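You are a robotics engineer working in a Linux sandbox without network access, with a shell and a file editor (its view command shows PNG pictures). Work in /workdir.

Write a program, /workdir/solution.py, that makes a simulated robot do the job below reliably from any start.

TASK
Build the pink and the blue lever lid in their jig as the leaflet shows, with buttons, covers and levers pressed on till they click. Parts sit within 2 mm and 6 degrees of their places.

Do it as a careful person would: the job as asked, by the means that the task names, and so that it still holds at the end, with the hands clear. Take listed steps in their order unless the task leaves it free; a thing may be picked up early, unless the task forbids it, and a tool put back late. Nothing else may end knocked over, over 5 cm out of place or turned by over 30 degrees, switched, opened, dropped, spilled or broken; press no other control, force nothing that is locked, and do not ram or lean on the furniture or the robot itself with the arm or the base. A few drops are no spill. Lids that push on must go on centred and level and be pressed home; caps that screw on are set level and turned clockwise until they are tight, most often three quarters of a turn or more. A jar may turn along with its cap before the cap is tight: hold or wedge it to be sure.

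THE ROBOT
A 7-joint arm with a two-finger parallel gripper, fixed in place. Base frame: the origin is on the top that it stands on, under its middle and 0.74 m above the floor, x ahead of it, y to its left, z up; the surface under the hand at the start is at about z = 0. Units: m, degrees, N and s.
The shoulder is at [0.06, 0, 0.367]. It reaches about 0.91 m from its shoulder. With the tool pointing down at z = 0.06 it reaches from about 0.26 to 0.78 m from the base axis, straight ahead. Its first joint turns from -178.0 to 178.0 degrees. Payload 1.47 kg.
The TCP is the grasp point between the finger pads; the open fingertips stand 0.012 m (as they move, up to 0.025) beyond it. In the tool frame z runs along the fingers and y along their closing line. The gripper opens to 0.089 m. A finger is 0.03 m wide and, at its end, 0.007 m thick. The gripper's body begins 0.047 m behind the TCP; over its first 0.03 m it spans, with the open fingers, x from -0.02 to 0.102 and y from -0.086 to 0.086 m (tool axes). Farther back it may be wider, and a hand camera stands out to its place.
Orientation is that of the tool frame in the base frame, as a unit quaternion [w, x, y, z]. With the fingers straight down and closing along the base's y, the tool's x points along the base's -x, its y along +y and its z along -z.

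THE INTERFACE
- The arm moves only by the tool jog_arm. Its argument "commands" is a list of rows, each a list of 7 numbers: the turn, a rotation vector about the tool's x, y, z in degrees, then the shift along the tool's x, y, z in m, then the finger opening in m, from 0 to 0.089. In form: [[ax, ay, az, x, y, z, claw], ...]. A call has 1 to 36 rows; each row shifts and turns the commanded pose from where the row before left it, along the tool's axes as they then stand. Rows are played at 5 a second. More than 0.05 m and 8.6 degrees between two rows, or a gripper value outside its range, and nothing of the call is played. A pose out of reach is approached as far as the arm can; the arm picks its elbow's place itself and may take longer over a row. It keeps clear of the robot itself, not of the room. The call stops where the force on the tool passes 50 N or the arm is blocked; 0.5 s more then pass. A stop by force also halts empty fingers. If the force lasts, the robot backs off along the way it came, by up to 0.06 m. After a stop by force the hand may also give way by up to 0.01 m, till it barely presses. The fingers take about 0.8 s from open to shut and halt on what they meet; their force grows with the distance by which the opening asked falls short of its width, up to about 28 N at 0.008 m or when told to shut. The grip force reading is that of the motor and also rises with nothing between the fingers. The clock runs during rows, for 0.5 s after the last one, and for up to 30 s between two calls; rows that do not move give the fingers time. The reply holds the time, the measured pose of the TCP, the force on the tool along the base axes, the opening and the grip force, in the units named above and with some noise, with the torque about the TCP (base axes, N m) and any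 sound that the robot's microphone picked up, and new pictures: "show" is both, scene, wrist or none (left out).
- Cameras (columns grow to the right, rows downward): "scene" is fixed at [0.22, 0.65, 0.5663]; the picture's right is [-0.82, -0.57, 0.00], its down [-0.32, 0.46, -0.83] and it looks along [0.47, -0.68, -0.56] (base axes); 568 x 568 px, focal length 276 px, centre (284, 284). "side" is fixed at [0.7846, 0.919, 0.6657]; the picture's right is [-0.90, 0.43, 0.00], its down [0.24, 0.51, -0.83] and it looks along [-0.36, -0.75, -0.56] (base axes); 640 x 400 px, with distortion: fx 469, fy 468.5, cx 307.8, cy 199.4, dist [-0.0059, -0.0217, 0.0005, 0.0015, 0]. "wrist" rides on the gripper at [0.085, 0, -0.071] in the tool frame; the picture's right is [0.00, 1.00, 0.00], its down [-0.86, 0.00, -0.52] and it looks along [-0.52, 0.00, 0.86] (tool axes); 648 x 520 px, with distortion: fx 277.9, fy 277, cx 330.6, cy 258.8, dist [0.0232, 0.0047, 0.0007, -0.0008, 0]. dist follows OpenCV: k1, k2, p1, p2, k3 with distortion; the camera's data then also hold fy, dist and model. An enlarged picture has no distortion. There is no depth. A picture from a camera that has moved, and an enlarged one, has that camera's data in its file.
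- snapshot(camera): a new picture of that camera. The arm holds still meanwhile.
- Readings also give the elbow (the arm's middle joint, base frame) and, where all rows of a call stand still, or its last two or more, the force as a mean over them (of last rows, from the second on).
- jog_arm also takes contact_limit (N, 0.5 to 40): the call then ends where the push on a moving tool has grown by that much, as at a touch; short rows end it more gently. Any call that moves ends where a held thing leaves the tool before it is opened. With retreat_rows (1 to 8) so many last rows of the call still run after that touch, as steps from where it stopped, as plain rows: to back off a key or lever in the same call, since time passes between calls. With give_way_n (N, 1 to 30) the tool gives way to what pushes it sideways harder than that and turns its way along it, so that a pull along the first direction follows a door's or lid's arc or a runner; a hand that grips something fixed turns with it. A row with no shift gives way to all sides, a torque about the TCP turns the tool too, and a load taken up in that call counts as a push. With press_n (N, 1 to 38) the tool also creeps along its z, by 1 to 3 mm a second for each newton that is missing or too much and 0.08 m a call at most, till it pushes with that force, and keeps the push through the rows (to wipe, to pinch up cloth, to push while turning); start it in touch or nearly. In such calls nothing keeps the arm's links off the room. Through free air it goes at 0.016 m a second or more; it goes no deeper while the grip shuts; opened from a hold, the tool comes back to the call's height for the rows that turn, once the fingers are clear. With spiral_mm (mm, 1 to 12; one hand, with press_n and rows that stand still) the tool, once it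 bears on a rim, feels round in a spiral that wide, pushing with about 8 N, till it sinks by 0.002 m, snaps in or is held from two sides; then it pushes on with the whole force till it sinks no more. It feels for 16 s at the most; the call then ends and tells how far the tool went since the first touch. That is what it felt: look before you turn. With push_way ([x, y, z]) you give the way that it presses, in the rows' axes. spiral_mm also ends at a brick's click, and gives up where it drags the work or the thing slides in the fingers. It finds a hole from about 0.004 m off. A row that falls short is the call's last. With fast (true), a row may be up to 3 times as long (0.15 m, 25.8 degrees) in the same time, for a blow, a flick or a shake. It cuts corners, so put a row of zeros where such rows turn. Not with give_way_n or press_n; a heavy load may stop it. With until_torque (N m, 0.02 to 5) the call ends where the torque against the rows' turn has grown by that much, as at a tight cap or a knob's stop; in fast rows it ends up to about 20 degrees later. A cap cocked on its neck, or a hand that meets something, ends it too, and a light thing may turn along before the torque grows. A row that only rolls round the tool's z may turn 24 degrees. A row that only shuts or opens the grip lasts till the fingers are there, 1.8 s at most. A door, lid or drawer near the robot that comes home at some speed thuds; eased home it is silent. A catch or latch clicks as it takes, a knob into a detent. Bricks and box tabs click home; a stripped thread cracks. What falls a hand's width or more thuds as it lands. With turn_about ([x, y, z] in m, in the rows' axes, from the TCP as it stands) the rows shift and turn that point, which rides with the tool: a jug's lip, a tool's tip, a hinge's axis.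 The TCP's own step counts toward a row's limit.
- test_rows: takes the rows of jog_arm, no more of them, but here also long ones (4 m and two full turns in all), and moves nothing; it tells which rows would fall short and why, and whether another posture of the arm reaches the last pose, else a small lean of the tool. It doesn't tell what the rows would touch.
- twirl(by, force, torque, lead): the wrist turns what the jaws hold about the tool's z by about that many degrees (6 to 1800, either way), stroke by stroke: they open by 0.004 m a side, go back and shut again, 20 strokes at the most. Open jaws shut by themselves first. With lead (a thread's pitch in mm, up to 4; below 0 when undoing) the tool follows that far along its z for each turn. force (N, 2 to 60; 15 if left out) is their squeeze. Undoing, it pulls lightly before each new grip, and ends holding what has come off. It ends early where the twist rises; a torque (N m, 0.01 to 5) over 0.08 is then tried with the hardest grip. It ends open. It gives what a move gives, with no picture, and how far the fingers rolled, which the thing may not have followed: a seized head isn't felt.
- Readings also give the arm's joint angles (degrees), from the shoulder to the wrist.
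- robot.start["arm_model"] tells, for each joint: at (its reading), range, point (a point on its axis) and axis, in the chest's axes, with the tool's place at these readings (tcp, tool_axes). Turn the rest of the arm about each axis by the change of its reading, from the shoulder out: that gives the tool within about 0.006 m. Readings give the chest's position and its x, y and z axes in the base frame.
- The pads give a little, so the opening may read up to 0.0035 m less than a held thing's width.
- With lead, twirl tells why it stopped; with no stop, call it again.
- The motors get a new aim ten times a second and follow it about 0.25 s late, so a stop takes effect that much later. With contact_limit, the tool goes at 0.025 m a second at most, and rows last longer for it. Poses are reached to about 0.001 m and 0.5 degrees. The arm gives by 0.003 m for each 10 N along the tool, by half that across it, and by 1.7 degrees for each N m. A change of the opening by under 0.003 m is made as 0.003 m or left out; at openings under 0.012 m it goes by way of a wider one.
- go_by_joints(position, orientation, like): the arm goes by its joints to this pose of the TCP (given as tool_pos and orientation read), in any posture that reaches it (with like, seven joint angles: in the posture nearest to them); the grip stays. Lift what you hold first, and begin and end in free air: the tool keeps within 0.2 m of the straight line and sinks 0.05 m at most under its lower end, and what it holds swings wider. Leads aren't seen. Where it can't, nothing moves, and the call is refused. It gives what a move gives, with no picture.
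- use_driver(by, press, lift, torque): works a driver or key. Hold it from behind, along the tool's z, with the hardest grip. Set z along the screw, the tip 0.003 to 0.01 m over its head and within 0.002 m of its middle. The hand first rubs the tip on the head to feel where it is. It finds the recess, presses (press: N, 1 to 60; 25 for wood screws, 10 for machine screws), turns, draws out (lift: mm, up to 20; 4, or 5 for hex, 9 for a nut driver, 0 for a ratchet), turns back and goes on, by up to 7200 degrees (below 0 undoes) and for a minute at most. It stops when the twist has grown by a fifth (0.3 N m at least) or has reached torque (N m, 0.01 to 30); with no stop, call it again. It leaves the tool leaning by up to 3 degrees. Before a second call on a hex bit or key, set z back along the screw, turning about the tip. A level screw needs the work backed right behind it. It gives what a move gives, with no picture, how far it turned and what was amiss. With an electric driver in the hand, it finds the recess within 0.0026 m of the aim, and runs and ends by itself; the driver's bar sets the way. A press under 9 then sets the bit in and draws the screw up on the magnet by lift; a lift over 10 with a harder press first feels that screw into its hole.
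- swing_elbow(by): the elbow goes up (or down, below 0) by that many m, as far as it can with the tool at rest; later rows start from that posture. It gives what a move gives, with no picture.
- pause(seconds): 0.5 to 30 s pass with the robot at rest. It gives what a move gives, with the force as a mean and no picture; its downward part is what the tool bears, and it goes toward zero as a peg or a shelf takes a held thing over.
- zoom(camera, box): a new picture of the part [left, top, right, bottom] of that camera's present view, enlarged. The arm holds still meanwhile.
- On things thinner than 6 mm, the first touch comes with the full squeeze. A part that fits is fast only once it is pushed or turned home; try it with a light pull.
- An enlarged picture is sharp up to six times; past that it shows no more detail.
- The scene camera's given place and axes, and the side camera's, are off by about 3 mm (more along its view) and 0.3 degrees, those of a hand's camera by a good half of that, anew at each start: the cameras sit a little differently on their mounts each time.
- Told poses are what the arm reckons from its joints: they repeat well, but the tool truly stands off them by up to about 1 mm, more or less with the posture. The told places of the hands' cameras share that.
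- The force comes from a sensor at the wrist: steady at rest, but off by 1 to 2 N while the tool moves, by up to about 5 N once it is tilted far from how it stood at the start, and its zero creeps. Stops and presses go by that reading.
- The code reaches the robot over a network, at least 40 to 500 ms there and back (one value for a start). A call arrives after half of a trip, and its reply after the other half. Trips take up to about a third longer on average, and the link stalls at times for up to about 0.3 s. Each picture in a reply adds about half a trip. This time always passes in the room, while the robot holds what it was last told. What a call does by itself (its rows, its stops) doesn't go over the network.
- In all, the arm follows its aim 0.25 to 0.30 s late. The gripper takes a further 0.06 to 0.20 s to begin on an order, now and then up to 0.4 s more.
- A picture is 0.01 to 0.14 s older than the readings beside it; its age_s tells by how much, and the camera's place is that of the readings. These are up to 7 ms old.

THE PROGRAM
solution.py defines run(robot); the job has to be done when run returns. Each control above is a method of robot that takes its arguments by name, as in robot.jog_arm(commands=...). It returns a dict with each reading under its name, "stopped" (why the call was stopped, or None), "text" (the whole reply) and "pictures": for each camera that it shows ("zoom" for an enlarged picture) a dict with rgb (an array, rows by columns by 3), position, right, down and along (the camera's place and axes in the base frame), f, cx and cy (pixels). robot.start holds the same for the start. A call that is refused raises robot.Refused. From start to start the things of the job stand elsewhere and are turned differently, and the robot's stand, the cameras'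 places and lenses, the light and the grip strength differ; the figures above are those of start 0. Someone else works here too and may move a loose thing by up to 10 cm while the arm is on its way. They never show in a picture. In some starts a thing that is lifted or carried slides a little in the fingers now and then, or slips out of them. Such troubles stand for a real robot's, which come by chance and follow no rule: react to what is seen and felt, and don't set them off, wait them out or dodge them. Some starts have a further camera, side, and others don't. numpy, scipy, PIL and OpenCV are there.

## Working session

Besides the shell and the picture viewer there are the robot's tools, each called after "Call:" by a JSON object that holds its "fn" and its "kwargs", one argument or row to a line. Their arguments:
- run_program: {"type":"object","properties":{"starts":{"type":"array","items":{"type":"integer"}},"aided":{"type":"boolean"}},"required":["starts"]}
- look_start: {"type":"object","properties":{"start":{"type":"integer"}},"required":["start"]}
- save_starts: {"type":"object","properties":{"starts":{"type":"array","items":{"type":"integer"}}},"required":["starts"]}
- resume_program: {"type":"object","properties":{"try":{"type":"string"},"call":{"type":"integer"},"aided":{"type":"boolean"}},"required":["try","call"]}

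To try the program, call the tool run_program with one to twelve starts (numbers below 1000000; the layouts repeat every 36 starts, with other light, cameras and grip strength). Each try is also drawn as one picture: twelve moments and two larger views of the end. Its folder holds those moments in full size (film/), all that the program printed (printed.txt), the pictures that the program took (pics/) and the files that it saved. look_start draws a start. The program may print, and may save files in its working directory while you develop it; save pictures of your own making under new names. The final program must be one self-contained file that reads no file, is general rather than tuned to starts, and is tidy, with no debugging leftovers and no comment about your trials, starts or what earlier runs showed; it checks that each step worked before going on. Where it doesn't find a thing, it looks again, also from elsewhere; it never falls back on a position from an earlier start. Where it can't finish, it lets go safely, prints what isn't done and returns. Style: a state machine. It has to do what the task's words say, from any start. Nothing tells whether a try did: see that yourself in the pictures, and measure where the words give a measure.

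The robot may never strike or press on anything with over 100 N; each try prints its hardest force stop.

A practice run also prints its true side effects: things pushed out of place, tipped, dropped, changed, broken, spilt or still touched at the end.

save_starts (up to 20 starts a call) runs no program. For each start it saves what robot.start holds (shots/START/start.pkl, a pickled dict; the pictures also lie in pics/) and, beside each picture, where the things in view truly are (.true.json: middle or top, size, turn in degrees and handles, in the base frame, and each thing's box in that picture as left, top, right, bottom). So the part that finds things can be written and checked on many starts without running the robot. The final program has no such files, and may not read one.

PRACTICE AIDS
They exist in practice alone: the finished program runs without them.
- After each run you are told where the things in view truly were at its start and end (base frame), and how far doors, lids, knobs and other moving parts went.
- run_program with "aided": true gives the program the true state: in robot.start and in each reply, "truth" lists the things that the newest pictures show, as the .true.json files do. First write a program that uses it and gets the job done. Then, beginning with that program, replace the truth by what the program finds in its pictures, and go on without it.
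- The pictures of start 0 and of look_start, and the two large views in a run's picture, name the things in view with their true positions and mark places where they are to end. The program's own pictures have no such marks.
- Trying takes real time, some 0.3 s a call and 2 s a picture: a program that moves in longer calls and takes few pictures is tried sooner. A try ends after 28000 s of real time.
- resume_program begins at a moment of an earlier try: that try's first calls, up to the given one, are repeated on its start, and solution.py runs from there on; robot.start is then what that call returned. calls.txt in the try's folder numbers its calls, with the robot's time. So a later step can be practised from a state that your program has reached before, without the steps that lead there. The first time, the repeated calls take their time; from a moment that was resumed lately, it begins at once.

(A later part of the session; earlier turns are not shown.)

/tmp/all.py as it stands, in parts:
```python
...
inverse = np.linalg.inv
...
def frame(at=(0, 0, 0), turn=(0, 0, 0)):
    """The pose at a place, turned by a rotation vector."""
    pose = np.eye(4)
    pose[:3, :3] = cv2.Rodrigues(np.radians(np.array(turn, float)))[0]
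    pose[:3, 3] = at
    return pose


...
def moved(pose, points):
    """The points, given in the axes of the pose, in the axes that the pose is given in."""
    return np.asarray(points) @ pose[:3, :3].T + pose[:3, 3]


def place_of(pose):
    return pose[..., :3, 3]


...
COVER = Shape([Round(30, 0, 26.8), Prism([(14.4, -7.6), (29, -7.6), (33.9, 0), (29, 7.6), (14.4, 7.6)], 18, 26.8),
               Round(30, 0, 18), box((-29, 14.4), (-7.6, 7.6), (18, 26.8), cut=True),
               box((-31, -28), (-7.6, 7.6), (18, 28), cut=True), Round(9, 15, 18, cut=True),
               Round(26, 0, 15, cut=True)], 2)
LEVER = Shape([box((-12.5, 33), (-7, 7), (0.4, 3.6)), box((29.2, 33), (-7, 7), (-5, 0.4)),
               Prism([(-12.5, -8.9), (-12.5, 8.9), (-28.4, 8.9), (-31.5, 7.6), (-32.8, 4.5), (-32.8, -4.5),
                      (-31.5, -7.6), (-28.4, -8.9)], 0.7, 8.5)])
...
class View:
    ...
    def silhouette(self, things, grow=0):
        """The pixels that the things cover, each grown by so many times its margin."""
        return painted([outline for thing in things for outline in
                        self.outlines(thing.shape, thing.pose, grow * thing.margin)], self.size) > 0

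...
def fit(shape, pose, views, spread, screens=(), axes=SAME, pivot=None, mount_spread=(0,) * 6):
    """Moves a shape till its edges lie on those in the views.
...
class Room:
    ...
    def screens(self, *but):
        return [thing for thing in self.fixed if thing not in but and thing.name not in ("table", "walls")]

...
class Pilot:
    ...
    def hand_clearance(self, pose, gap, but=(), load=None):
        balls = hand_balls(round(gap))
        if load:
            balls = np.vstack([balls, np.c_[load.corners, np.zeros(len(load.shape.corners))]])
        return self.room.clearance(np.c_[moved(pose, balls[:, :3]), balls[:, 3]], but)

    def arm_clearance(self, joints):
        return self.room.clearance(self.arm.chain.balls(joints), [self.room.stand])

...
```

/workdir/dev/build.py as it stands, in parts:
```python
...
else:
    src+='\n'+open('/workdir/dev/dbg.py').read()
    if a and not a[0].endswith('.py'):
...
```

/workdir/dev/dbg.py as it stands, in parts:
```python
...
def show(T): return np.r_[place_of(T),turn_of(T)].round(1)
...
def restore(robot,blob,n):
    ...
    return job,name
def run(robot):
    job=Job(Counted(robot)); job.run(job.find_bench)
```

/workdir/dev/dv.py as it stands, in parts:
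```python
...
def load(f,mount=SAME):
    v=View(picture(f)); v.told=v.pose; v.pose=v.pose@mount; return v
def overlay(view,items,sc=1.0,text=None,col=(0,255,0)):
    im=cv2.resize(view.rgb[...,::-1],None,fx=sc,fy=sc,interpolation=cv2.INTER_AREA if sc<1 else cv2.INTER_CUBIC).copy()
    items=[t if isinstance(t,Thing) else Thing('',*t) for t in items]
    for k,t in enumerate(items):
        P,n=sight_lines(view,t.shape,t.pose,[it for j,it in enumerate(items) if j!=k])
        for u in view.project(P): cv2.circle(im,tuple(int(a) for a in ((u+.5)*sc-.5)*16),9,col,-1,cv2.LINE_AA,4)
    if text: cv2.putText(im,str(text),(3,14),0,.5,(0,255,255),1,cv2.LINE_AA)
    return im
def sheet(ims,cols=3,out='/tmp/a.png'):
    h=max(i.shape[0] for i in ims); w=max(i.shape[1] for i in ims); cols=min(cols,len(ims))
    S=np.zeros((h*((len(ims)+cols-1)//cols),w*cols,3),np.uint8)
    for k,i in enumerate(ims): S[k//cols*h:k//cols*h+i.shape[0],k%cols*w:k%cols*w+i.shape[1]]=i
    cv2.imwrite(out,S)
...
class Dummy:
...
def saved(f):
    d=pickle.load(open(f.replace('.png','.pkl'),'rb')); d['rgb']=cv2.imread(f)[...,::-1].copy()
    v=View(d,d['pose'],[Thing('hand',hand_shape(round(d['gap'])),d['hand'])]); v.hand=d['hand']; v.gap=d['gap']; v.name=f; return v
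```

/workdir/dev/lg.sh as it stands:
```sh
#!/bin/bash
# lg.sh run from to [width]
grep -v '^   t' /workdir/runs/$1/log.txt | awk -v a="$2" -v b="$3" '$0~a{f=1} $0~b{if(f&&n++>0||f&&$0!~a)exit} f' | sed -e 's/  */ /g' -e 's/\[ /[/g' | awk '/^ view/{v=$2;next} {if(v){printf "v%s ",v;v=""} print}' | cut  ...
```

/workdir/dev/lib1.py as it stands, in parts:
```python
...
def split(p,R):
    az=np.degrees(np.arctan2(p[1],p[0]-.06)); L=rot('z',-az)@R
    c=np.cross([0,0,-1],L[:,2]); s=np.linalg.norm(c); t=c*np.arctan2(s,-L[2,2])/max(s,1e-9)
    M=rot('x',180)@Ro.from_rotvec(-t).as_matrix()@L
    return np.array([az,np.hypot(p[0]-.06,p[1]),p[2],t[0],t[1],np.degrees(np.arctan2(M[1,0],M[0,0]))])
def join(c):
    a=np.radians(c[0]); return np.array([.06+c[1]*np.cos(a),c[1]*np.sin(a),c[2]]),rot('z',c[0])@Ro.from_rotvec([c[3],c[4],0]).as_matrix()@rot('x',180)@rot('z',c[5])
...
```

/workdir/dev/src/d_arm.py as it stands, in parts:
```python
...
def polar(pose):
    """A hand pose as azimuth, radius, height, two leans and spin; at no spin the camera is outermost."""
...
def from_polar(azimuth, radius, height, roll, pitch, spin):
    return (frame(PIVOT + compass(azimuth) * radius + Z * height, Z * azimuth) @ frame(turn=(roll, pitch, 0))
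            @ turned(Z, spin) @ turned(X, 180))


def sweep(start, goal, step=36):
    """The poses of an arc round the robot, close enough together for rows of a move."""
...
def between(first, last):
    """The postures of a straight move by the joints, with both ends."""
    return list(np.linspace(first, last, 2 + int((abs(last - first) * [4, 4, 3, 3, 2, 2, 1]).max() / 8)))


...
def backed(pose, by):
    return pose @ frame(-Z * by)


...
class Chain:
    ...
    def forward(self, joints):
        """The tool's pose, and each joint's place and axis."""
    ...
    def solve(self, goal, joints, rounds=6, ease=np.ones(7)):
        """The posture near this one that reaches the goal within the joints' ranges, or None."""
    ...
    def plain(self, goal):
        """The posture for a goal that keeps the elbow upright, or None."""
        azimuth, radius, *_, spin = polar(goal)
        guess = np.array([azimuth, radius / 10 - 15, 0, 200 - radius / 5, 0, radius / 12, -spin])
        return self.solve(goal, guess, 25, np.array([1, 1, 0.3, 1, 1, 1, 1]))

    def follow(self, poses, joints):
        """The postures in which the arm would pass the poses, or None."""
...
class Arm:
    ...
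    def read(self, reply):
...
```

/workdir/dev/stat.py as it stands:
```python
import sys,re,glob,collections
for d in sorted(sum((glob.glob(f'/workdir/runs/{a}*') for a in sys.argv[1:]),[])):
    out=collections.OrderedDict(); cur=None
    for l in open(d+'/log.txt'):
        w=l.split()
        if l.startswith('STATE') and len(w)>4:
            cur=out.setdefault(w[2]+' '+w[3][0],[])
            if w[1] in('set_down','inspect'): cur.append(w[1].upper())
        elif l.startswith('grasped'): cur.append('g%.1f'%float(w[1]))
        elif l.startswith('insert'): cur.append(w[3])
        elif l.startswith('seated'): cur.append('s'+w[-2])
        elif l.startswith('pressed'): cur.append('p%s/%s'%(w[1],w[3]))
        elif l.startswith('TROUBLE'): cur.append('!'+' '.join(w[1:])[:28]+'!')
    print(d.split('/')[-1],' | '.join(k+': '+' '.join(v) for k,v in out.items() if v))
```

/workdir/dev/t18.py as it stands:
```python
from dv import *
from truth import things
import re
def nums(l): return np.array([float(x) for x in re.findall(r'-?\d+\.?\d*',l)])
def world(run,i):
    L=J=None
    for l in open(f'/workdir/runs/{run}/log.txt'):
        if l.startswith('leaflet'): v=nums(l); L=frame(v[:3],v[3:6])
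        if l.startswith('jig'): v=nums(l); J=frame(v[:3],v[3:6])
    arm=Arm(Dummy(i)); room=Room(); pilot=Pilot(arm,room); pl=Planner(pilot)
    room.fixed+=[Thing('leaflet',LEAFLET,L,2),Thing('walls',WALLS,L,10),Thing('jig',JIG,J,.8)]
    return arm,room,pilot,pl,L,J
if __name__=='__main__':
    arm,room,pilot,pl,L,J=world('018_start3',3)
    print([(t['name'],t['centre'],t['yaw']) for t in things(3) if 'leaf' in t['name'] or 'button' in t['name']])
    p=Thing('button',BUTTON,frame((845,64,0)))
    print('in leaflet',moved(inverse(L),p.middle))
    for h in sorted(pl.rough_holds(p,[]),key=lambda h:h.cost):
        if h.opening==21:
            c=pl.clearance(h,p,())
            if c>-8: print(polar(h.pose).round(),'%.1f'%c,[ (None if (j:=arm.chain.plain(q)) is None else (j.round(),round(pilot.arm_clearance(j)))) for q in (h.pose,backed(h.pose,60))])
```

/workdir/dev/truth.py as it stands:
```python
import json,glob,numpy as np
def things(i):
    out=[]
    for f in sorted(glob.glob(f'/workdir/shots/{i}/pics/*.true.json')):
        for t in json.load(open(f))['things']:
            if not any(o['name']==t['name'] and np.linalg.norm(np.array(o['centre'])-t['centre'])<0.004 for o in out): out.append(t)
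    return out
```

Call:
{"fn": "run_program", "kwargs": {
  "starts": [5,7]
}}

```text
start 5: the program ran to its end; ended at 2100 s after 1029 calls; force stops 0; side effects: none; picture: runs/022_start5/film.png
truly, at the start (base frame, m): lid valve middle [0.365, 0.22, 0.023], turned 42.0 degrees; valve seal middle [0.536, 0.145, 0.006], turned -20.0 degrees; lid stopper middle [0.398, -0.064, 0.012], turned 55.0 degrees; valve spring middle [0.452, -0.007, 0.008], turned 163.0 degrees; lid valve middle [0.173, -0.104, 0.023], turned -86.0 degrees; valve seal middle [0.336, -0.027, 0.006], turned 8.0 degrees; lid stopper middle [0.29, -0.141, 0.012], turned -13.0 degrees; valve spring middle [0.185, 0.079, 0.008], turned -149.0 degrees; lid cover middle [0.607, 0.375, 0.014], turned 110.0 degrees; lid lever middle [0.479, 0.379, 0.01], turned -58.0 degrees; lid cover middle [0.448, 0.092, 0.014], turned -17.0 degrees; lid lever middle [0.192, -0.321, 0.005], turned -147.0 degrees; leaflet middle [0.522, -0.155, 0.133], turned -135.0 degrees
truly, at the end (base frame, m): lid valve middle [0.34, 0.106, 0.035], turned 20.0 degrees; valve seal middle [0.262, 0.028, 0.022], turned -39.0 degrees; lid stopper middle [0.34, 0.106, 0.032], turned 90.0 degrees; lid valve middle [0.262, 0.028, 0.035], turned 24.0 degrees; valve seal middle [0.34, 0.106, 0.022], turned 26.0 degrees; lid stopper middle [0.262, 0.029, 0.032], turned 23.0 degrees; valve spring middle [0.34, 0.106, 0.041], turned 174.0 degrees; lid cover middle [0.341, 0.105, 0.052], turned -45.0 degrees; lid lever middle [0.326, 0.12, 0.063], turned -45.0 degrees; lid cover middle [0.264, 0.027, 0.052], turned -44.0 degrees; lid lever middle [0.248, 0.042, 0.063], turned -44.0 degrees;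 leaflet middle [0.522, -0.155, 0.133], turned -135.0 degrees
valve of the blue lid: the fingers did not close on it
valve of the blue lid: it is no longer where it was
valve of the blue lid: it is no longer where it was
valve of the blue lid: it is no longer where it was
valve of the blue lid: it is no longer where it was
valve of the blue lid: it is no longer where it was
button of the blue lid: it is nowhere to be seen
Both lids are built.

start 7: the program ran to its end; ended at 227 s after 101 calls; force stops 0; side effects: none; picture: runs/022_start7/film.png
truly, at the start (base frame, m): lid valve middle [0.373, 0.147, 0.023], turned 64.0 degrees; valve seal middle [0.583, 0.342, 0.006], turned 141.0 degrees; lid stopper middle [0.522, 0.074, 0.012], turned 179.0 degrees; valve spring middle [0.467, 0.3, 0.008], turned -32.0 degrees; lid valve middle [0.373, -0.132, 0.023], turned -71.0 degrees; valve seal middle [0.308, -0.433, 0.006], turned -81.0 degrees; lid stopper middle [0.428, -0.035, 0.012], turned 8.0 degrees; valve spring middle [0.324, -0.19, 0.008], turned 166.0 degrees; valve button middle [0.436, 0.106, 0.006], turned -81.0 degrees; lid cover middle [0.732, 0.007, 0.014], turned -169.0 degrees; lid lever middle [0.666, 0.171, 0.005], turned -121.0 degrees; valve button middle [0.189, -0.051, 0.006], turned 112.0 degrees; lid cover middle [0.234, -0.171, 0.014], turned -46.0 degrees; lid lever middle [0.273, -0.328, 0.005], turned 79.0 degrees
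truly, at the end (base frame, m): lid valve middle [0.262, -0.042, 0.035], turned 41.0 degrees; valve seal middle [0.583, 0.342, 0.006], turned 141.0 degrees; lid stopper middle [0.522, 0.074, 0.012], turned 179.0 degrees; valve spring middle [0.467, 0.3, 0.008], turned -32.0 degrees; lid valve middle [0.34, 0.035, 0.035], turned -46.0 degrees; valve seal middle [0.308, -0.433, 0.006], turned -81.0 degrees; lid stopper middle [0.428, -0.035, 0.012], turned 8.0 degrees; valve spring middle [0.324, -0.19, 0.008], turned 166.0 degrees; valve button middle [0.436, 0.106, 0.006], turned -81.0 degrees; lid cover middle [0.732, 0.007, 0.014], turned -169.0 degrees; lid lever middle [0.666, 0.171, 0.005], turned -121.0 degrees; valve button middle [0.189, -0.051, 0.006], turned 112.0 degrees; lid cover middle [0.234, -0.171, 0.014], turned -46.0 degrees; lid lever middle [0.273, -0.328, 0.005], turned 79.0 degrees; leaflet middle [0.522, -0.225, 0.133], turned -135.0 degrees
solution.py:877: RuntimeWarning: divide by zero encountered in scalar divide
  merit = match.area / most + found.support + 0.12 * (tilt_of(found.pose) < 40)
seal of the pink lid: there is no free way for the arm
seal of the pink lid: there is no free way for the arm
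seal of the pink lid: there is no free way for the arm
seal of the pink lid: there is no free way for the arm
seal of the pink lid: there is no free way for the arm
seal of the pink lid: there is no free way for the arm
seal of the pink lid: there is no free way for the arm
Not done: seal of the pink lid, seal of the blue lid, stopper of the pink lid, stopper of the blue lid, spring of the pink lid, spring of the blue lid, button of the pink lid, button of the blue lid, cover of the pink lid, cover of the blue lid, lever of the pink lid, lever of the blue lid
```

```bash
cd /workdir/dev; python3 stat.py 022 | fold -w 250; grep -B14 -m1 TROUBLE ../runs/022_start7/log.txt | sed -e 's/  */ /g' | cut -c1-200; ./lg.sh 022_start5 'STATE choose valve blue' 'STATE release' 260 | head -40
```

```text
022_start5 valve p: g6.7 12.8 s0.67 | valve b: g0.0 !the fingers did not close on! !it is no longer where it was! !it is no longer where it was! !it is no longer where it was! !it is no longer where it was! !it is no longer where it was! g6.7 SET_DOW
N g6.7 12.2 s0.67 | seal p: g14.0 16.5 s0.65 | seal b: g12.3 52.4 18.5 s0.64 | stopper p: g50.7 19.7 s0.63 | stopper b: g50.7 19.5 s0.62 | spring p: g12.9 38.5 s0.50 | spring b: g12.0 39.0 s0.52 | button p: g14.0 51.1 s0.68 p1/33.4 | button b: !it is
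 nowhere to be seen! INSPECT g17.9 SET_DOWN g13.7 50.8 s0.72 p1/39.0 | cover p: g59.6 51.3 50.5 51.1 50.0 39.2 s0.67 p1/0.4 | cover b: g59.6 39.1 s0.55 | lever p: g17.9 75.5 74.9 75.1 74.7 75.1 75.0 62.0 s0.60 p1/26.8 | lever b: g17.9 SET_DOWN g17.9 
SET_DOWN g17.9 60.2 s0.66 p1/20.7
022_start7 valve p: g6.7 12.1 s0.70 | valve b: g6.7 12.4 s0.65 | seal p: !there is no free way for the! !there is no free way for the! !there is no free way for the! !there is no free way for the! !there is no free way for the! !there is no free way 
for the! !there is no free way for the!
 t174.6 [-12.6 207.2 81.1 12.2 3.9 -72. ] J [-11. -3. -2. 174. 43. 18. 29.] F [-0.7 0.1 0.2] g6.7 
 t175.7 [-12.8 206.7 81. 12.2 3.8 -71.8] J [-11. -3. -2. 174. 43. 18. 29.] F [-0.6 0.2 0.6] g6.7 
 t178.2 [-12.6 206.7 64. 12.2 3.9 -71.8] J [-10. 4. -0. 171. 57. 15. 18.] F [-0.8 -0.1 0.4] g6.7 stopped in row 7: the force on the tool changed by as much as was asked; the commanded pose now lies on
insert 0 height 12.4 off [-0.4 0.3 0.4 0.1 0. 20.3]
STATE release valve blue 138 s call 88
 t180.3 [-12.7 206.8 64. 12.2 3.8 -71.9] J [-10. 4. -0. 171. 57. 15. 18.] F [-0.8 -0.1 0.5] g13.9 
 t181.6 [-12.8 206.1 114.2 12.1 3.8 -71.9] J [-17. -16. -2. 176. 25. 27. 43.] F [-0.9 0.3 0.4] g13.9 
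 t183.0 [-12.7 206.6 114.1 12.2 3.8 -71.9] J [-17. -16. -2. 176. 25. 27. 43.] F [-0.7 -0.1 0.3] g13.9 
 view 22
seated [-0.3 0.2 0. 0.2 0.3 -0. ] 0.65 225
STATE next_step valve blue 142 s call 92
STATE choose seal pink 142 s call 92
plan seal [ 308.2 -432.4 0. 0. 0. 0. ] [ -60.1 498.6 29.4 0. 0. -119.9] open 28 cost 0.8 True
STATE approach seal pink 142 s call 92
TROUBLE there is no free way for the arm
STATE choose valve blue 259 s call 137
plan valve [173.4 -104.3 0. 0. 0. 0. ] [-42. 158.1 51.6 -5.2 13. 22. ] open 21 cost 5.5 True
STATE approach valve blue 260 s call 137
v35  seen valve pale [173.1 -104.4 0. 0. 0. 0. ] (945, 0.95, 1.0, 0.71) w4.0; doubts
plan valve [173.1 -104.4 0. 0. 0. 0. ] [-42.1 157.9 51.6 -5.3 13. 22.1] open 21 cost 4.2 True
STATE grasp valve blue 265 s call 141
grasped 0.0 [-0.3 -1.1 0. 0. 0.2 -0.1]
TROUBLE the fingers did not close on it
STATE recover valve blue 269 s call 145
STATE choose valve blue 270 s call 146
plan valve [173.1 -104.4 0. 0. 0. 0. ] [-42.1 157.9 51.6 -5.3 13. 22.1] open 21 cost 14.2 True
STATE approach valve blue 272 s call 146
v36  seen doubts [155. -21.]
TROUBLE it is no longer where it was
STATE recover valve blue 275 s call 148
STATE choose valve blue 276 s call 149
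v37  seen stopper blue [290.3 -141.5 0. 0. 0. 0. ] (2027, 0.76, 1.0, 0.51) w1.8 (old); rest black [190.6 -245.3 0. 0. 0. 134.9] (1182, 0.79, 1.0, 0.43) w1.4; lever pale [192.4 -322.2 1.5 -6.2 -4.5 -146.5] (935, 0.98, 1.0, 0.79) w1.3; doubts [88. -361.]
v38  seen stopper pink [399.4 -64.5 0. 0. 0. 0. ] (2810, 0.99, 1.0, 0.49) w1.9; stopper blue [290.6 -141.1 0. 0. 0. 0. ] (2655, 0.99, 1.0, 0.58) w1.6 (old); seal orange [337.5 -27.1 0. 0. 0. 0. ] (975, 0.97, 1.0, 0.69) w1.7 (old); valve pale [155.4 -20.6 0. 0.
plan valve [155.4 -20.6 0. 0. 0. 0. ] [-12.1 102.7 52.8 -1. 28. 2.1] open 21 cost 12.1 False
STATE approach valve blue 302 s call 158
v39  seen doubts
TROUBLE it is no longer where it was
STATE recover valve blue 312 s call 163
STATE choose valve blue 313 s call 164
v40  seen stopper pink [399.7 -63.9 0. 0. 0. 0. ] (2821, 0.99, 1.0, 0.51) w1.9; stopper blue [290.9 -140.6 0. 0. 0. 0. ] (2660, 0.99, 1.0, 0.57) w1.6 (old); seal orange [337.7 -26.6 0. 0. 0. 0. ] (979, 0.97, 1.0, 0.72) w1.7 (old); valve pale [155.6 -20.2 0. 0.
plan valve [155.6 -20.2 0. 0. 0. 0. ] [-11.9 102.8 52.8 -0.9 28. 1.9] open 21 cost 22.1 False
STATE approach valve blue 334 s call 169
v41  seen doubts
TROUBLE it is no longer where it was
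STATE recover valve blue 347 s call 174
STATE choose valve blue 348 s call 175
v42  seen stopper pink [399.5 -64.4 0. 0. 0. 0. ] (2808, 0.99, 1.0, 0.48) w1.9; stopper blue [290.7 -141.2 0. 0. 0. 0. ] (2657, 0.99, 1.0, 0.58) w1.6 (old); seal orange [337.6 -27.1 0. 0. 0. 0. ] (978, 0.97, 1.0, 0.7) w1.7 (old); valve pale [155.5 -20.7 0. 0. 
plan valve [155.5 -20.7 0. 0. 0. 0. ] [-12.1 102.8 52.8 -1. 28. 2.1] open 21 cost 32.1 False
STATE approach valve blue 365 s call 180
v43  seen doubts
TROUBLE it is no longer where it was
STATE recover valve blue 377 s call 185
STATE choose valve blue 378 s call 186
v44  seen stopper pink [399.8 -64. 0. 0. 0. 0. ] (2804, 0.99, 1.0, 0.49) w1.9; stopper blue [290.8 -140.6 0. 0. 0. 0. ] (2651, 0.99, 1.0, 0.57) w1.6 (old); seal orange [337.9 -26.6 0. 0. 0. 0. ] (974, 0.96, 1.0, 0.71) w1.7 (old); valve pale [155.8 -20. 0. 0. 0
plan valve [155.8 -20. 0. 0. 0. 0. ] [-11.7 102.9 52.8 -0.8 28. 1.7] open 21 cost 41.9 False
```

```bash
cd /workdir/runs/022_start5; awk '/STATE insert cover pink/{f=1} f' log.txt | head -8 | sed -e 's/  */ /g' | cut -c1-170; awk '/STATE insert lever pink/{f=1} f' log.txt | head -22 | sed -e 's/  */ /g' | cut -c1-170; cd /workdir/dev; ./lg.sh 022_start5 'STATE choose lever blue' 'STATE finish' 150 | grep -v '^v\|STATE' | head -30; python3 - <<'EOF'
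import cv2,numpy as np
ims=[cv2.imread('/workdir/runs/022_start5/v%03d.png'%k) for k in (38,39)]
cv2.imwrite('/tmp/a.png',np.hstack(ims))
EOF
```

```text
STATE insert cover pink 1545 s call 779
 t1705.7 [ 21.1 299.9 83.7 -0. -0.6 -26.3] J [ 25. 6. -3. 164. 2. 10. 25.] F [-0.1 -0.5 0. ] g59.9 
 t1707.1 [ 21.1 300. 82.7 -0. -0.6 -26.3] J [ 24. 6. -3. 164. 2. 9. 25.] F [ 0. -0.6 0.5] g59.9 stopped in row 2: the force on the tool changed by as much as was asked; t
rub at 51.6
 t1710.3 [ 21. 300.3 82.4 -0.1 -0.7 -26.2] J [ 24. 7. -3. 163. 2. 9. 25.] F [-0.5 -1.2 5.7] g59.9 
 t1711.8 [ 21. 300.6 82.4 -0. -0.6 -26. ] J [ 24. 7. -3. 163. 2. 9. 25.] F [-0.4 -0.7 1.2] g59.9 stopped in row 3: the force on the tool changed by as much as was asked; 
insert 0 height 51.3 off [ 0.7 0.5 12.8 0.1 0.3 -0.1]
 t1713.0 [ 21. 299.6 102.1 0.1 -0.7 -26.1] J [ 25. 1. -4. 164. 0. 14. 26.] F [-0.1 -0.7 -0.3] g59.9 
STATE insert lever pink 1734 s call 863
 t1844.7 [ 28.1 285.8 108.9 12.4 3.7 -73. ] J [ 26. -0. -2. 161. 28. 26. 43.] F [ 0.3 -0.4 0.1] g17.9 
 t1845.9 [ 28.1 285.6 108.9 12.4 3.7 -73.1] J [ 26. -0. -2. 161. 28. 26. 43.] F [ 0.3 -0.4 0.1] g17.9 
 t1847.5 [ 28. 285.6 105.9 12.4 3.7 -73. ] J [ 26. 0. -2. 161. 29. 26. 42.] F [ 0.4 -0.4 -0.3] g17.9 stopped in row 3: the force on the tool changed by as much as was ask
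hook at 9.0 [ 0.1 0.2 10. ]
insert 0 height 75.5 off [ 0.8 0.2 14.3 -0. 8. -0.1]
 t1848.7 [ 28. 284.7 114.3 12.4 3.8 -73. ] J [ 26. -2. -2. 161. 27. 28. 44.] F [ 0.3 -0.4 -0.2] g17.9 
STATE carry lever pink 1740 s call 867
 t1850.2 [ 26. 242.3 111.1 5. 1.2 -70.9] J [ 24. -10. 1. 173. 16. 19. 55.] F [ 0. -0.5 0.1] g17.9 
STATE line_up lever pink 1741 s call 868
 t1851.6 [ 26. 242.1 110.9 5.1 1.3 -70.8] J [ 24. -10. 1. 173. 16. 19. 55.] F [ 0.2 -0.6 0. ] g17.9 
 view 170
held [-0.2 -0.2 0.3] [0.1 0.1 0.3] 0.46
base cover [ 0. -0. 0.] [ 0. 0. -0.6] 0.48
STATE insert lever pink 1744 s call 870
 t1853.8 [ 28.1 286.1 109. 12.5 3.6 -73.1] J [ 27. -0. -3. 161. 28. 26. 43.] F [ 0.4 -0.4 -0.4] g17.9 
 t1855.0 [ 27.9 285.7 109.2 12.4 3.6 -72.9] J [ 27. -0. -3. 161. 28. 26. 43.] F [ 0.5 -0.5 -0.5] g17.9 
 t1856.2 [ 27.9 284.8 109. 12.4 3.6 -72.9] J [ 27. -0. -3. 161. 28. 26. 43.] F [ 0.4 -0.5 -0.4] g17.9 
 t1857.4 [ 28.1 285.8 109. 12.3 3.6 -72.9] J [ 27. -0. -3. 161. 28. 26. 43.] F [ 0.1 -0.2 -0.1] g17.9 
 t1858.6 [ 27.9 284.5 108.8 12.4 3.6 -72.9] J [ 27. -0. -3. 161. 28. 26. 43.] F [ 0.4 -0.3 -0.3] g17.9 
 t1860.2 [ 27.9 284.8 105.5 12.5 3.6 -72.9] J [ 27. 1. -3. 161. 29. 26. 42.] F [ 0.5 -0.2 -0.3] g17.9 stopped in row 3: the force on the tool changed by as much as was as
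hook at 8.5 [ 0.3 -0.7 9.5]
plan lever [192.6 -321.8 0.9 -7.5 -1.3 -146.4] [-63.1 343.9 27. 0. -0. 96.5] open 31.8 cost 1.9 False
plan lever [193.3 -321.7 3.2 -5.4 -3.8 -146.6] [-63. 344.1 28.3 0. -0. 96.4] open 31.8 cost 0.9 False
grasped 17.9 [0.2 0.5 -0.3 0.1 0. 0.1]
plan lever [252.6 -351.9 3.4 1. -4.3 28.3] [-65.2 401.9 28.7 -0. 0. -86.5] open 31.8 cost 1.0 False
plan lever [252.7 -351.9 3. 0.7 -4.5 28.3] [-65.2 401.9 28.2 -0. 0. -86.5] open 31.8 cost 0.9 False
grasped 17.9 [-0.2 -0.2 -0. -0.1 0.2 0.1]
plan lever [231.3 -373.4 3.2 0.3 -4.5 25.2] [-69.2 412. 32.6 -27.9 -2.1 94.4] open 31.8 cost 12.4 True
plan lever [230.8 -373.3 2.2 0.9 -5. 25.1] [-69.2 411.7 31.3 -27.9 -2.1 94.4] open 31.8 cost 9.6 True
grasped 17.9 [-0. 0.3 0.6 -0. 0. 0. ]
base cover [0. -0.2 0. ] [0. 0. -0.5] 0.50
hook at 0.0 [0.2 -0.4 1. ]
insert 0 height 60.2 off [0.3 0. -1. 0.2 -0.2 0.1]
pressed 1 force 20.7 [0.7 0.9 -1.1]
```

View /tmp/a.png

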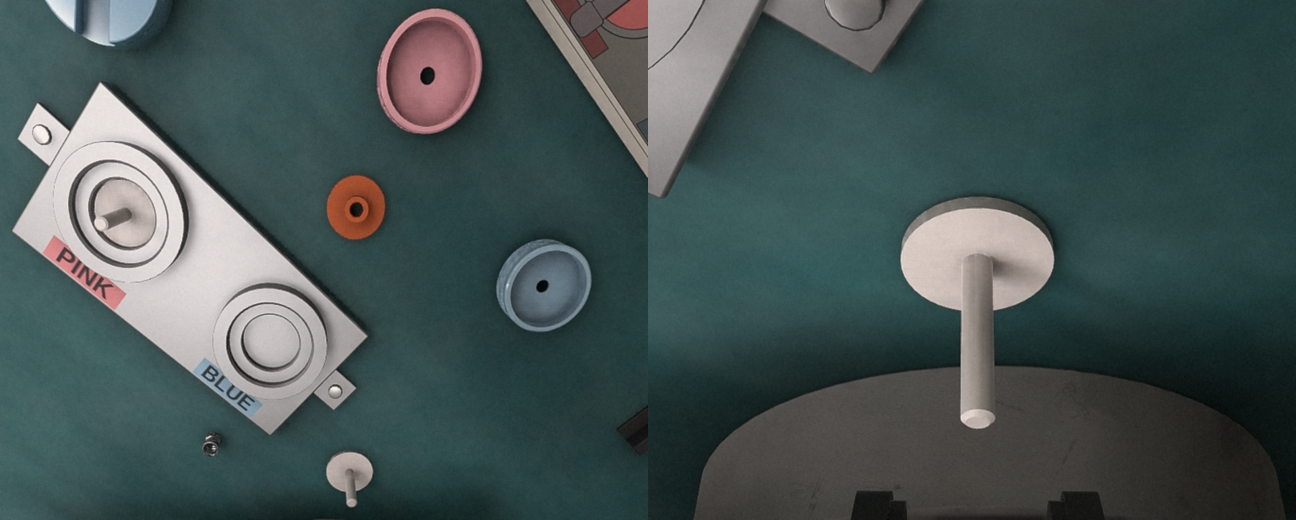

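```bash
cd /workdir/dev; ./lg.sh 022_start5 'STATE grasp cover pink' 'STATE next_step' 150 | grep -v 'STATE' | head -30;  ./lg.sh 022_start5 'STATE grasp lever pink' 'STATE next_step' 150 | grep -v 'STATE' | head -40; cat > t19.py <<'EOF'
from t18 import *
arm,room,pilot,pl,L,J=world('022_start5',5)
v=saved('/workdir/runs/022_start5/v039.png')
print([(t.name,v.silhouette([t],1.5).mean().round(2)) for t in room.screens()+v.screens])
EOF
python3 t19.py
```

```text
grasped 59.6 [-0.2 0.5 -0.1 0. 0.1 -0.2]
v158 held [-0.1 0.4 0.2] [0.1 -0.6 -0.1] 0.13
base stopper [0.5 0.9 0. ] [0. 0. -0.] 0.50
rub at 51.6
insert 0 height 51.3 off [0.7 0.5 12.8 0.1 0.3 -0.1]
v159 held [-0. 0.2 0.1] [0.2 -2.6 -0.3] 0.12
base stopper [0.5 -0. 0. ] [0. 0. -0.] 0.46
rub at 51.0
insert 1 height 50.5 off [0.2 0.1 12. 0. -0.2 0.1]
v160 held [-0.4 0.1 -0.1] [0.1 -2.7 -0.3] 0.10
base stopper [0.3 0.2 0. ] [0. 0. -0.] 0.49
rub at 53.2
insert 2 height 51.1 off [0.9 -0. 12.6 0.1 0.2 -0.1]
v161 held [0.1 0. 3.1] [0. 2.1 0.1] 0.17
base stopper [-1. 0.2 0. ] [0. 0. -0.] 0.63
rub at 51.7
insert 3 height 50.0 off [-0.3 1.1 11.5 0. -0.1 -0.2]
v162 held [0.1 -0.7 4.1] [0.3 -5.7 -1. ] 0.54
base stopper [0.6 -0.9 0. ] [0. 0. -0.] 0.56
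insert 4 height 39.2 off [0.4 -0.6 0.7 -0.2 0. 0. ]
v163 seated [0.2 -1.4 0.4 0.4 0. 0.5] 0.67 528
pressed 1 force 0.4 [-0.2 -0.2 -1.8]
grasped 17.9 [-0.2 -0. -0. 0.2 0.3 0.2]
v169 held [-0.4 0.1 -0. ] [0.1 -0.8 -0. ] 0.46
base cover [0.7 0. 0. ] [0. 0. 0.] 0.55
hook at 9.0 [0.1 0.2 10. ]
insert 0 height 75.5 off [0.8 0.2 14.3 -0. 8. -0.1]
v170 held [-0.2 -0.2 0.3] [0.1 0.1 0.3] 0.46
base cover [0. -0. 0.] [0. 0. -0.6] 0.48
hook at 8.5 [0.3 -0.7 9.5]
insert 1 height 74.9 off [1. -0.8 13.7 0.1 7.9 0.1]
v171 held [0.1 -0.1 -0.1] [0.2 0.9 0.2] 0.44
base cover [0.3 0.2 0. ] [0. 0. 0.1] 0.52
hook at 8.6 [-0. 0.6 9.6]
insert 2 height 75.1 off [0.7 0.8 13.9 0. 8.1 -0.2]
v172 held [0.1 0. 0.1] [0.1 1.8 0. ] 0.46
base cover [0.1 0.2 0. ] [0. 0. -0.6] 0.54
hook at 8.1 [0.4 -1.5 9.1]
insert 3 height 74.7 off [1.2 -1.5 13.5 -0.2 8.1 0.1]
v173 held [-0.1 0. 0.2] [0.1 1.3 0. ] 0.49
base cover [0.1 -0.3 0. ] [0. 0. 0.3] 0.54
hook at 8.5 [-0.1 0.4 9.5]
insert 4 height 75.1 off [0.7 0.3 13.9 0.1 8.2 0.2]
v174 held [-0. 0.2 0.1] [0.1 0.4 -0.2] 0.45
base cover [-0.3 0. 0. ] [0. 0. 0.1] 0.56
hook at 8.5 [-0.3 -1.6 9.5]
insert 5 height 75.0 off [0.4 -1.7 13.8 -0.1 8.1 0. ]
v175 held [0. -0.1 0. ] [0. 0.5 0.1] 0.45
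base cover [0.3 0.2 0. ] [0. 0. 0.1] 0.56
hook at 1.0 [-0.9 -0.1 2. ]
insert 6 height 62.0 off [-1. 0.6 0.8 -0. 0.1 0.1]
v176 seated [0.3 -0.3 0.2 -0. -8.8 0.3] 0.60 265
pressed 1 force 26.8 [1. 0.9 -1.2]
[('stand', np.float64(0.29)), ('pole', np.float64(0.0)), ('leaflet', np.float64(0.6)), ('jig', np.float64(0.07)), ('hand', np.float64(0.03))]
```

```bash
cd /workdir/dev; cat >> dv.py <<'EOF'
_d=open('/workdir/dev/dbg.py').read(); _keep=(show,trace)
exec(_d[:_d.index('def run(')]); show,trace=_keep
def note(*a): print(*a)
def state(run,call,name='*'):
    f=sorted(glob.glob(f'/workdir/runs/{run}/st/{call:03d}_{name}.pkl'),key=os.path.getmtime)[0]
    return restore(Dummy(0),open(f,'rb').read(),call)[0]
EOF
cat > t19.py <<'EOF'
from dv import *
import re
calls=[int(l.split()[-1]) for l in open('/workdir/runs/022_start5/log.txt') if l.startswith('STATE insert lever pink')]
j=state('022_start5',calls[5],'insert')
v=saved('/workdir/runs/022_start5/v174.png')
c=j.base; l=replace(j.pilot.load,pose=v.hand@j.pilot.load.pose)
print(show(c.pose),[ (n,show(t.pose)[:2]) for n,t in j.built['pink'].items()], show(j.jig.pose@frame((55,0,0))))
print('held',show(j.pilot.load.pose))
for sp in ((1,1,0,0,0,2),(1,1,1.5,0,0,2)):
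    f=fit(COVER,c.pose,[v],sp,[l]); print(show(f.pose),f.support)
f=fit(LEVER,l.pose,[v],(2,1,2,1,3,1),axes=v.hand); print(show(inverse(l.pose)@f.pose),f.support)
sheet([overlay(v,[c,l],2)])
EOF
python3 t19.py
```

```text
[340.4 105.9  38.5   0.    0.  -45.3] [('valve', array([339.7, 105.4])), ('seal', array([340.2, 106.1])), ('stopper', array([340.4, 106.9])), ('spring', array([340.1, 106.1])), ('button', array([339. , 106.1])), ('cover', array([340.4, 105.9]))] [340.1 106.3   0.    0.    0.   45. ]
held [  26.9    0.2   23.4 -179.1   -0.2   14.9]
[340.4 105.9  38.5   0.    0.  -45.3] 0.5497223570105925
[340.4 106.   38.4   0.    0.  -45.2] 0.5520510667669312
[-0.2  0.  -0.2 -0.   0.2 -0.1] 0.4523930680577236
```

View /tmp/a.png

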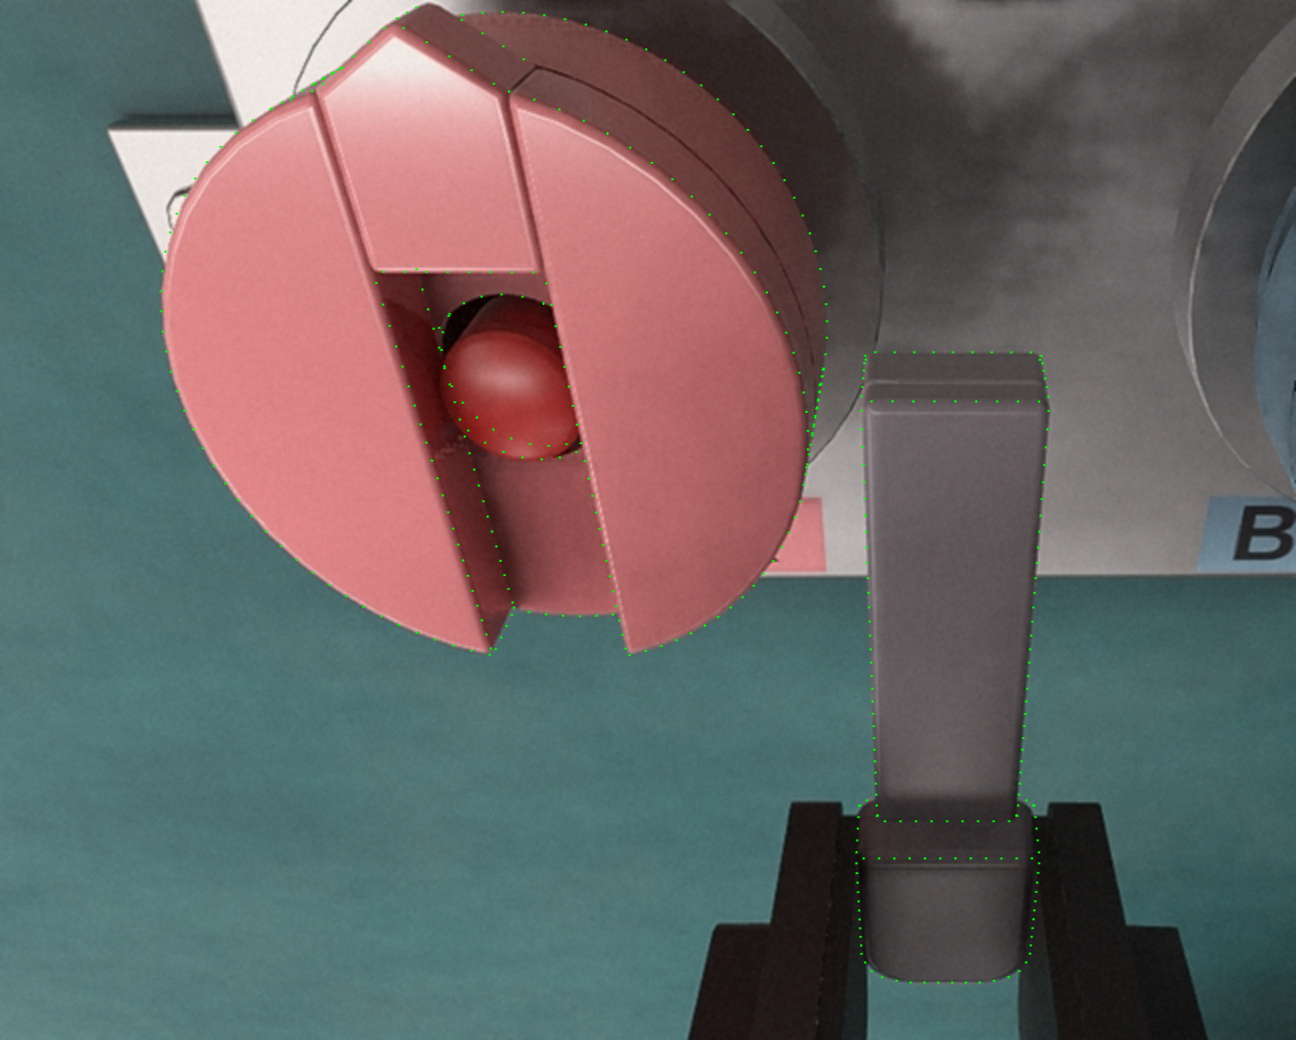

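```bash
cd /workdir/dev; cat > tm.py <<'EOF'
import sys,re
for run in sys.argv[1:]:
    prev=None; out=[]; tot={}
    for l in open(f'/workdir/runs/{run}/log.txt'):
        if l.startswith('STATE'):
            w=l.split(); t=int(w[-4])
            if prev:
                tot[prev[0][1]]=tot.get(prev[0][1],0)+t-prev[1]
                if t-prev[1]>25: out.append(f"{' '.join(prev[0][1:4])}@{prev[0][-1]}:{t-prev[1]}")
            prev=(w,t)
    print(run,tot,'\n  ',*out,sep=' ')
EOF
python3 tm.py 022_start5; ./lg.sh 022_start5 'STATE choose button blue' 'STATE carry' 330 | grep -i 'button\|TROUBLE\|plan' | sed -e 's/[a-z]* [a-z]* \[[^]]*\] ([^)]*) w[0-9.]* (old);//g' | cut -c1-220| head -20; cat > t19.py <<'EOF'
from dv import *
j=state('022_start7',92,'approach'); p=j.pilot; arm=j.arm; ch=arm.chain
goal=backed(j.hold.pose,60); print(polar(arm.aim),polar(goal),arm.joints,ch.high)
print(p.hand_clearance(arm.aim,28),p.arm_clearance(arm.joints), ch.solve(arm.aim,arm.joints))
for h in (114,144,184,244,330):
  for r in (206.6,280,300,390):
    for up in (0,1):
        e=polar(arm.aim); first=from_polar(e[0],r,h,*(e[3:5]*(1-up)),e[5]); J=arm.joints; n=0
        for q in sweep(arm.aim,first,18):
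            J=ch.solve(q,J)
            if J is None: break
            n+=1
        print(h,r,up,n,None if J is None else J.round(),end=' | ')
  print()
EOF
python3 t19.py
```

```text
022_start5 {'find_bench': 3, 'find_jig': 19, 'survey': 211, 'choose': 750, 'approach': 221, 'grasp': 110, 'carry': 72, 'line_up': 66, 'insert': 266, 'release': 56, 'next_step': 0, 'recover': 10, 'set_down': 56, 'press': 119, 'inspect': 12} 
   survey valve pink@15:211 choose valve blue@149:26 choose button blue@403:193 choose button blue@508:224 choose button blue@613:214 press button blue@755:41 press lever pink@923:28
STATE choose button blue 749 s call 403
v75  seen cover pink [608.1 374.8 -0. 0. 0. 109.8] (3119, 0.77, 1.0, 0.6) w1.9; rest black [613.6 180.6 0. 0. 0. 134.8] (1529, 0.88, 1.0, 0.48) w1.6; lever pale [477.3 381.2 3.1 -7.4 -12.3 -58.6] (951, 0.84, 1.0, 0.66) w
v78  seen lever pale [483.1 377.8 -2.8 -1.3 -5.6 -56.1] (805, 0.86, 1.0, 0.59) w1.2; button red [492.5 349.7 0. 0. 0. 0. ] (57, 0.49, 0.46, 0.4) w0.1; doubts [590. 390.]
v80  seen cover pink [607.6 374.3 -0. 0. 0. 109.6] (3462, 0.91, 1.0, 0.79) w1.8; rest black [613.5 180.6 0. 0. 0. -45.3] (1165, 0.79, 1.0, 0.36) w1.3;  doubts [477. 380.] [448. 93.]
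v85  seen cover pink [607.7 374.4 -0. 0. 0. 109.7] (3519, 0.92, 1.0, 0.84) w1.9; lever pale [476.8 379.3 2.2 -7.8 -11.4 -58.8] (1029, 0.9, 1.0, 0.63) w1.6; button red [492.9 350.1 0. 0. 0. 0. ] (69, 0.63, 0.33, 0.67) w0.
v97  seen cover pink [608. 374.7 -0. 0. 0. 109.5] (3441, 0.93, 1.0, 0.81) w1.8; rest black [613.8 180.8 0. 0. 0. -45.3] (1257, 0.81, 1.0, 0.41) w1.4;  doubts [477. 380.] [448. 93.]
TROUBLE it is nowhere to be seen
STATE recover button blue 942 s call 507
STATE choose button blue 946 s call 508
v99  seen rest black [613.9 179.8 0. 0. 0. -45.1] (1823, 0.91, 1.0, 0.36) w1.9; cover blue [446. 93.8 -0. 0. 0. -17.3] (3407, 0.94, 1.0, 0.68) w1.3; lever pale [479. 381. 5.3 -7.5 -12.8 -58.3] (1042, 0.86, 1.0, 0.73) w1.
v101  seen rest black [614.6 180.1 0. 0. 0. 135.1] (1209, 0.79, 1.0, 0.54) w1.4;  doubts [608. 368.] [468. 390.] [478. 104.]
v104  seen cover pink [607.9 373.8 -0. 0. 0. 109.4] (3538, 0.94, 1.0, 0.71) w1.7; lever pale [478.9 379.1 3.7 -7.7 -12.2 -58.3] (1126, 0.94, 1.0, 0.76) w1.8; button red [493.3 349.4 0. 0. 0. 0. ] (69, 0.66, 0.34, 0.72) w
v113  seen cover pink [609. 374.3 -0. 0. 0. 109.5] (3227, 0.93, 1.0, 0.67) w1.4; rest black [614.6 180.3 0. 0. 0. -45.1] (1712, 0.9, 1.0, 0.45) w1.8;  doubts [474. 387.]
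v121  seen cover pink [607.8 373.9 -0. 0. 0. 109. ] (2880, 0.82, 1.0, 0.63) w1.5; rest black [613.3 179.8 0. 0. 0. 134.9] (1837, 0.94, 1.0, 0.39) w1.9;  doubts [476. 383.]
STATE inspect button blue 1170 s call 608
v124  seen lever pale [479. 379.6 7.4 -8.9 -13.8 -58.3] (1117, 0.91, 1.0, 0.66) w4.0; button red [493. 350. 0. 0. 0. 0.] (61, 0.58, 0.35, 0.68) w0.2; doubts
STATE choose button blue 1182 s call 613
v125  seen cover pink [607.9 373.9 -0. 0. 0. 109.3] (3549, 0.95, 1.0, 0.66) w1.5;   doubts
v127  seen cover pink [608. 373.9 -0. 0. 0. 109.1] (3128, 0.89, 1.0, 0.61) w1.5; rest black [613.6 179.7 0. 0. 0. 134.9] (1836, 0.94, 1.0, 0.38) w1.9;  doubts [476. 383.]
v129  seen cover pink [608.1 374. -0. 0. 0. 109.4] (3540, 0.94, 1.0, 0.72) w1.7;   doubts
[-12.8 206.6 114.   12.1   3.9 -71.8] [ -60.1  498.6   89.4    0.     0.  -119.9] [-16.7 -16.2  -2.2 176.4  25.   27.2  42.9] [169. 112. 169. 179. 169. 172. 169.]
27.754899161616162 40 [-16.8 -16.1  -2.1 176.4  24.8  27.2  43. ]
114 206.6 0 1 [-17. -16.  -2. 176.  25.  27.  43.] | 114 206.6 1 0 None | 114 280 0 5 [-15.  -2.  -2. 162.  26.  27.  43.] | 114 280 1 5 [-23.  -5.  11. 167.   3.  18.  70.] | 114 300 0 6 [-15.   1.  -2. 158.  26.  28.  44.] | 114 300 1 6 [-22.  -2.   9. 164.   1.  18.  71.] | 114 390 0 11 [-15.  13.  -2. 141.  23.  33.  48.] | 114 390 1 11 [-14.  11.   1. 146.  -1.  23.  72.] | 
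144 206.6 0 2 [-21. -27.  -0. 176.  19.  37.  48.] | 144 206.6 1 0 None | 144 280 0 5 [-18. -10.  -1. 162.  21.  34.  48.] | 144 280 1 5 [-24. -14.  12. 167.   7.  26.  67.] | 144 300 0 6 [-17.  -6.  -1. 159.  21.  34.  49.] | 144 300 1 6 [-23. -10.  12. 163.   4.  26.  69.] | 144 390 0 11 [-16.   8.  -1. 141.  20.  37.  51.] | 144 390 1 11 [-18.   6.   5. 146.  -1.  29.  73.] | 
184 206.6 0 4 [-23. -37.   1. 174.  15.  50.  51.] | 184 206.6 1 4 [-21. -46.  12. 179.  12.  47.  64.] | 184 280 0 6 [-20. -18.   1. 161.  17.  44.  52.] | 184 280 1 6 [-24. -23.  12. 166.   8.  37.  66.] | 184 300 0 7 [-20. -14.   1. 157.  17.  43.  52.] | 184 300 1 7 [-24. -18.  12. 162.   6.  36.  67.] | 184 390 0 11 [-18.   2.  -0. 140.  17.  44.  54.] | 184 390 1 11 [-21.  -1.   8. 144.   0.  36.  72.] | 
244 206.6 0 8 [-25. -47.   1. 168.  13.  66.  54.] | 244 206.6 1 8 [-22. -56.  11. 172.  10.  63.  64.] | 244 280 0 9 [-22. -27.   1. 157.  14.  57.  55.] | 244 280 1 9 [-24. -33.  11. 161.   8.  52.  66.] | 244 300 0 9 [-22. -23.   1. 153.  15.  56.  55.] | 244 300 1 9 [-24. -28.  11. 157.   7.  50.  66.] | 244 390 0 13 [-20.  -5.   1. 137.  15.  54.  57.] | 244 390 1 13 [-23.  -9.  10. 141.   2.  48.  70.] | 
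330 206.6 0 12 [-25. -52.  -0. 156.  11.  82.  57.] | 330 206.6 1 12 [-24. -59.   8. 159.   7.  79.  64.] | 330 280 0 13 [-23. -34.   1. 147.  12.  74.  58.] | 330 280 1 13 [-24. -40.  10. 150.   7.  69.  65.] | 330 300 0 14 [-23. -30.   1. 144.  13.  72.  58.] | 330 300 1 14 [-25. -35.  10. 147.   6.  67.  66.] | 330 390 0 16 [-21. -11.   2. 128.  13.  69.  60.] | 330 390 1 16 [-24. -16.  10. 132.   3.  63.  69.] | 
```

```bash
cd /workdir/dev; cat > t19.py <<'EOF'
from dv import *
j=state('022_start7',92,'approach'); p=j.pilot; arm=j.arm; ch=arm.chain
goal=backed(j.hold.pose,60); e=polar(goal)
print(p.hand_clearance(goal,28),ch.plain(goal),p.arm_clearance(ch.plain(goal)), moved(inverse(j.scout.leaflet.pose),place_of(goal)))
for h in (114,144,184,244,330):
  for r in (498.6,400,290):
        last=from_polar(e[0],r,h,0,0,e[5]); J=ch.plain(last); down=ch.follow(sweep(last,goal,18),J)
        s=polar(arm.aim); first=from_polar(s[0],min(r,300),h,*s[3:5],s[5]); up=ch.follow([arm.aim,*sweep(arm.aim,first,18)],arm.joints)
        f=lambda ps:(round(min(p.hand_clearance(ch.forward(q)[0],28) for q in ps)),round(min(p.arm_clearance(q) for q in ps)))
        print(h,r,f(up),f(between(up[-1],J)),down and f(down),end=' | ')
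  print()
EOF
python3 t19.py; python3 - <<'EOF'
import cv2,numpy as np
ims=[cv2.imread('/workdir/runs/022_start5/v%03d.png'%k) for k in (124,85)]
cv2.imwrite('/tmp/a.png',np.hstack(ims))
EOF
```

```text
8.797132234564714 [-60.1  29.   -0.  121.9  -0.   29.1 119.9] 29.522445312967506 [-299.6    5.2   89.4]
114 498.6 (27, 40) (-7, 12) (9, 30) | 114 400 (27, 40) (26, 40) (1, 30) | 114 290 (28, 40) (40, 40) (1, 30) | 
144 498.6 (28, 40) (-7, 24) (9, 30) | 144 400 (28, 40) (40, 40) (1, 30) | 144 290 (28, 40) (40, 40) (3, 30) | 
184 498.6 (28, 40) (-1, 30) (9, 30) | 184 400 (28, 40) (40, 40) (2, 30) | 184 290 (28, 40) (40, 35) (4, 30) | 
244 498.6 (28, 33) (9, 30) (9, 30) | 244 400 (28, 33) (40, 36) (4, 30) | 244 290 (28, 27) (40, -8) (3, 15) | 
330 498.6 (28, 8) (9, 13) (9, 30) | 330 400 (28, 8) (40, 11) (5, 29) | 330 290 (28, 4) (40, -36) (3, -14) | 
```

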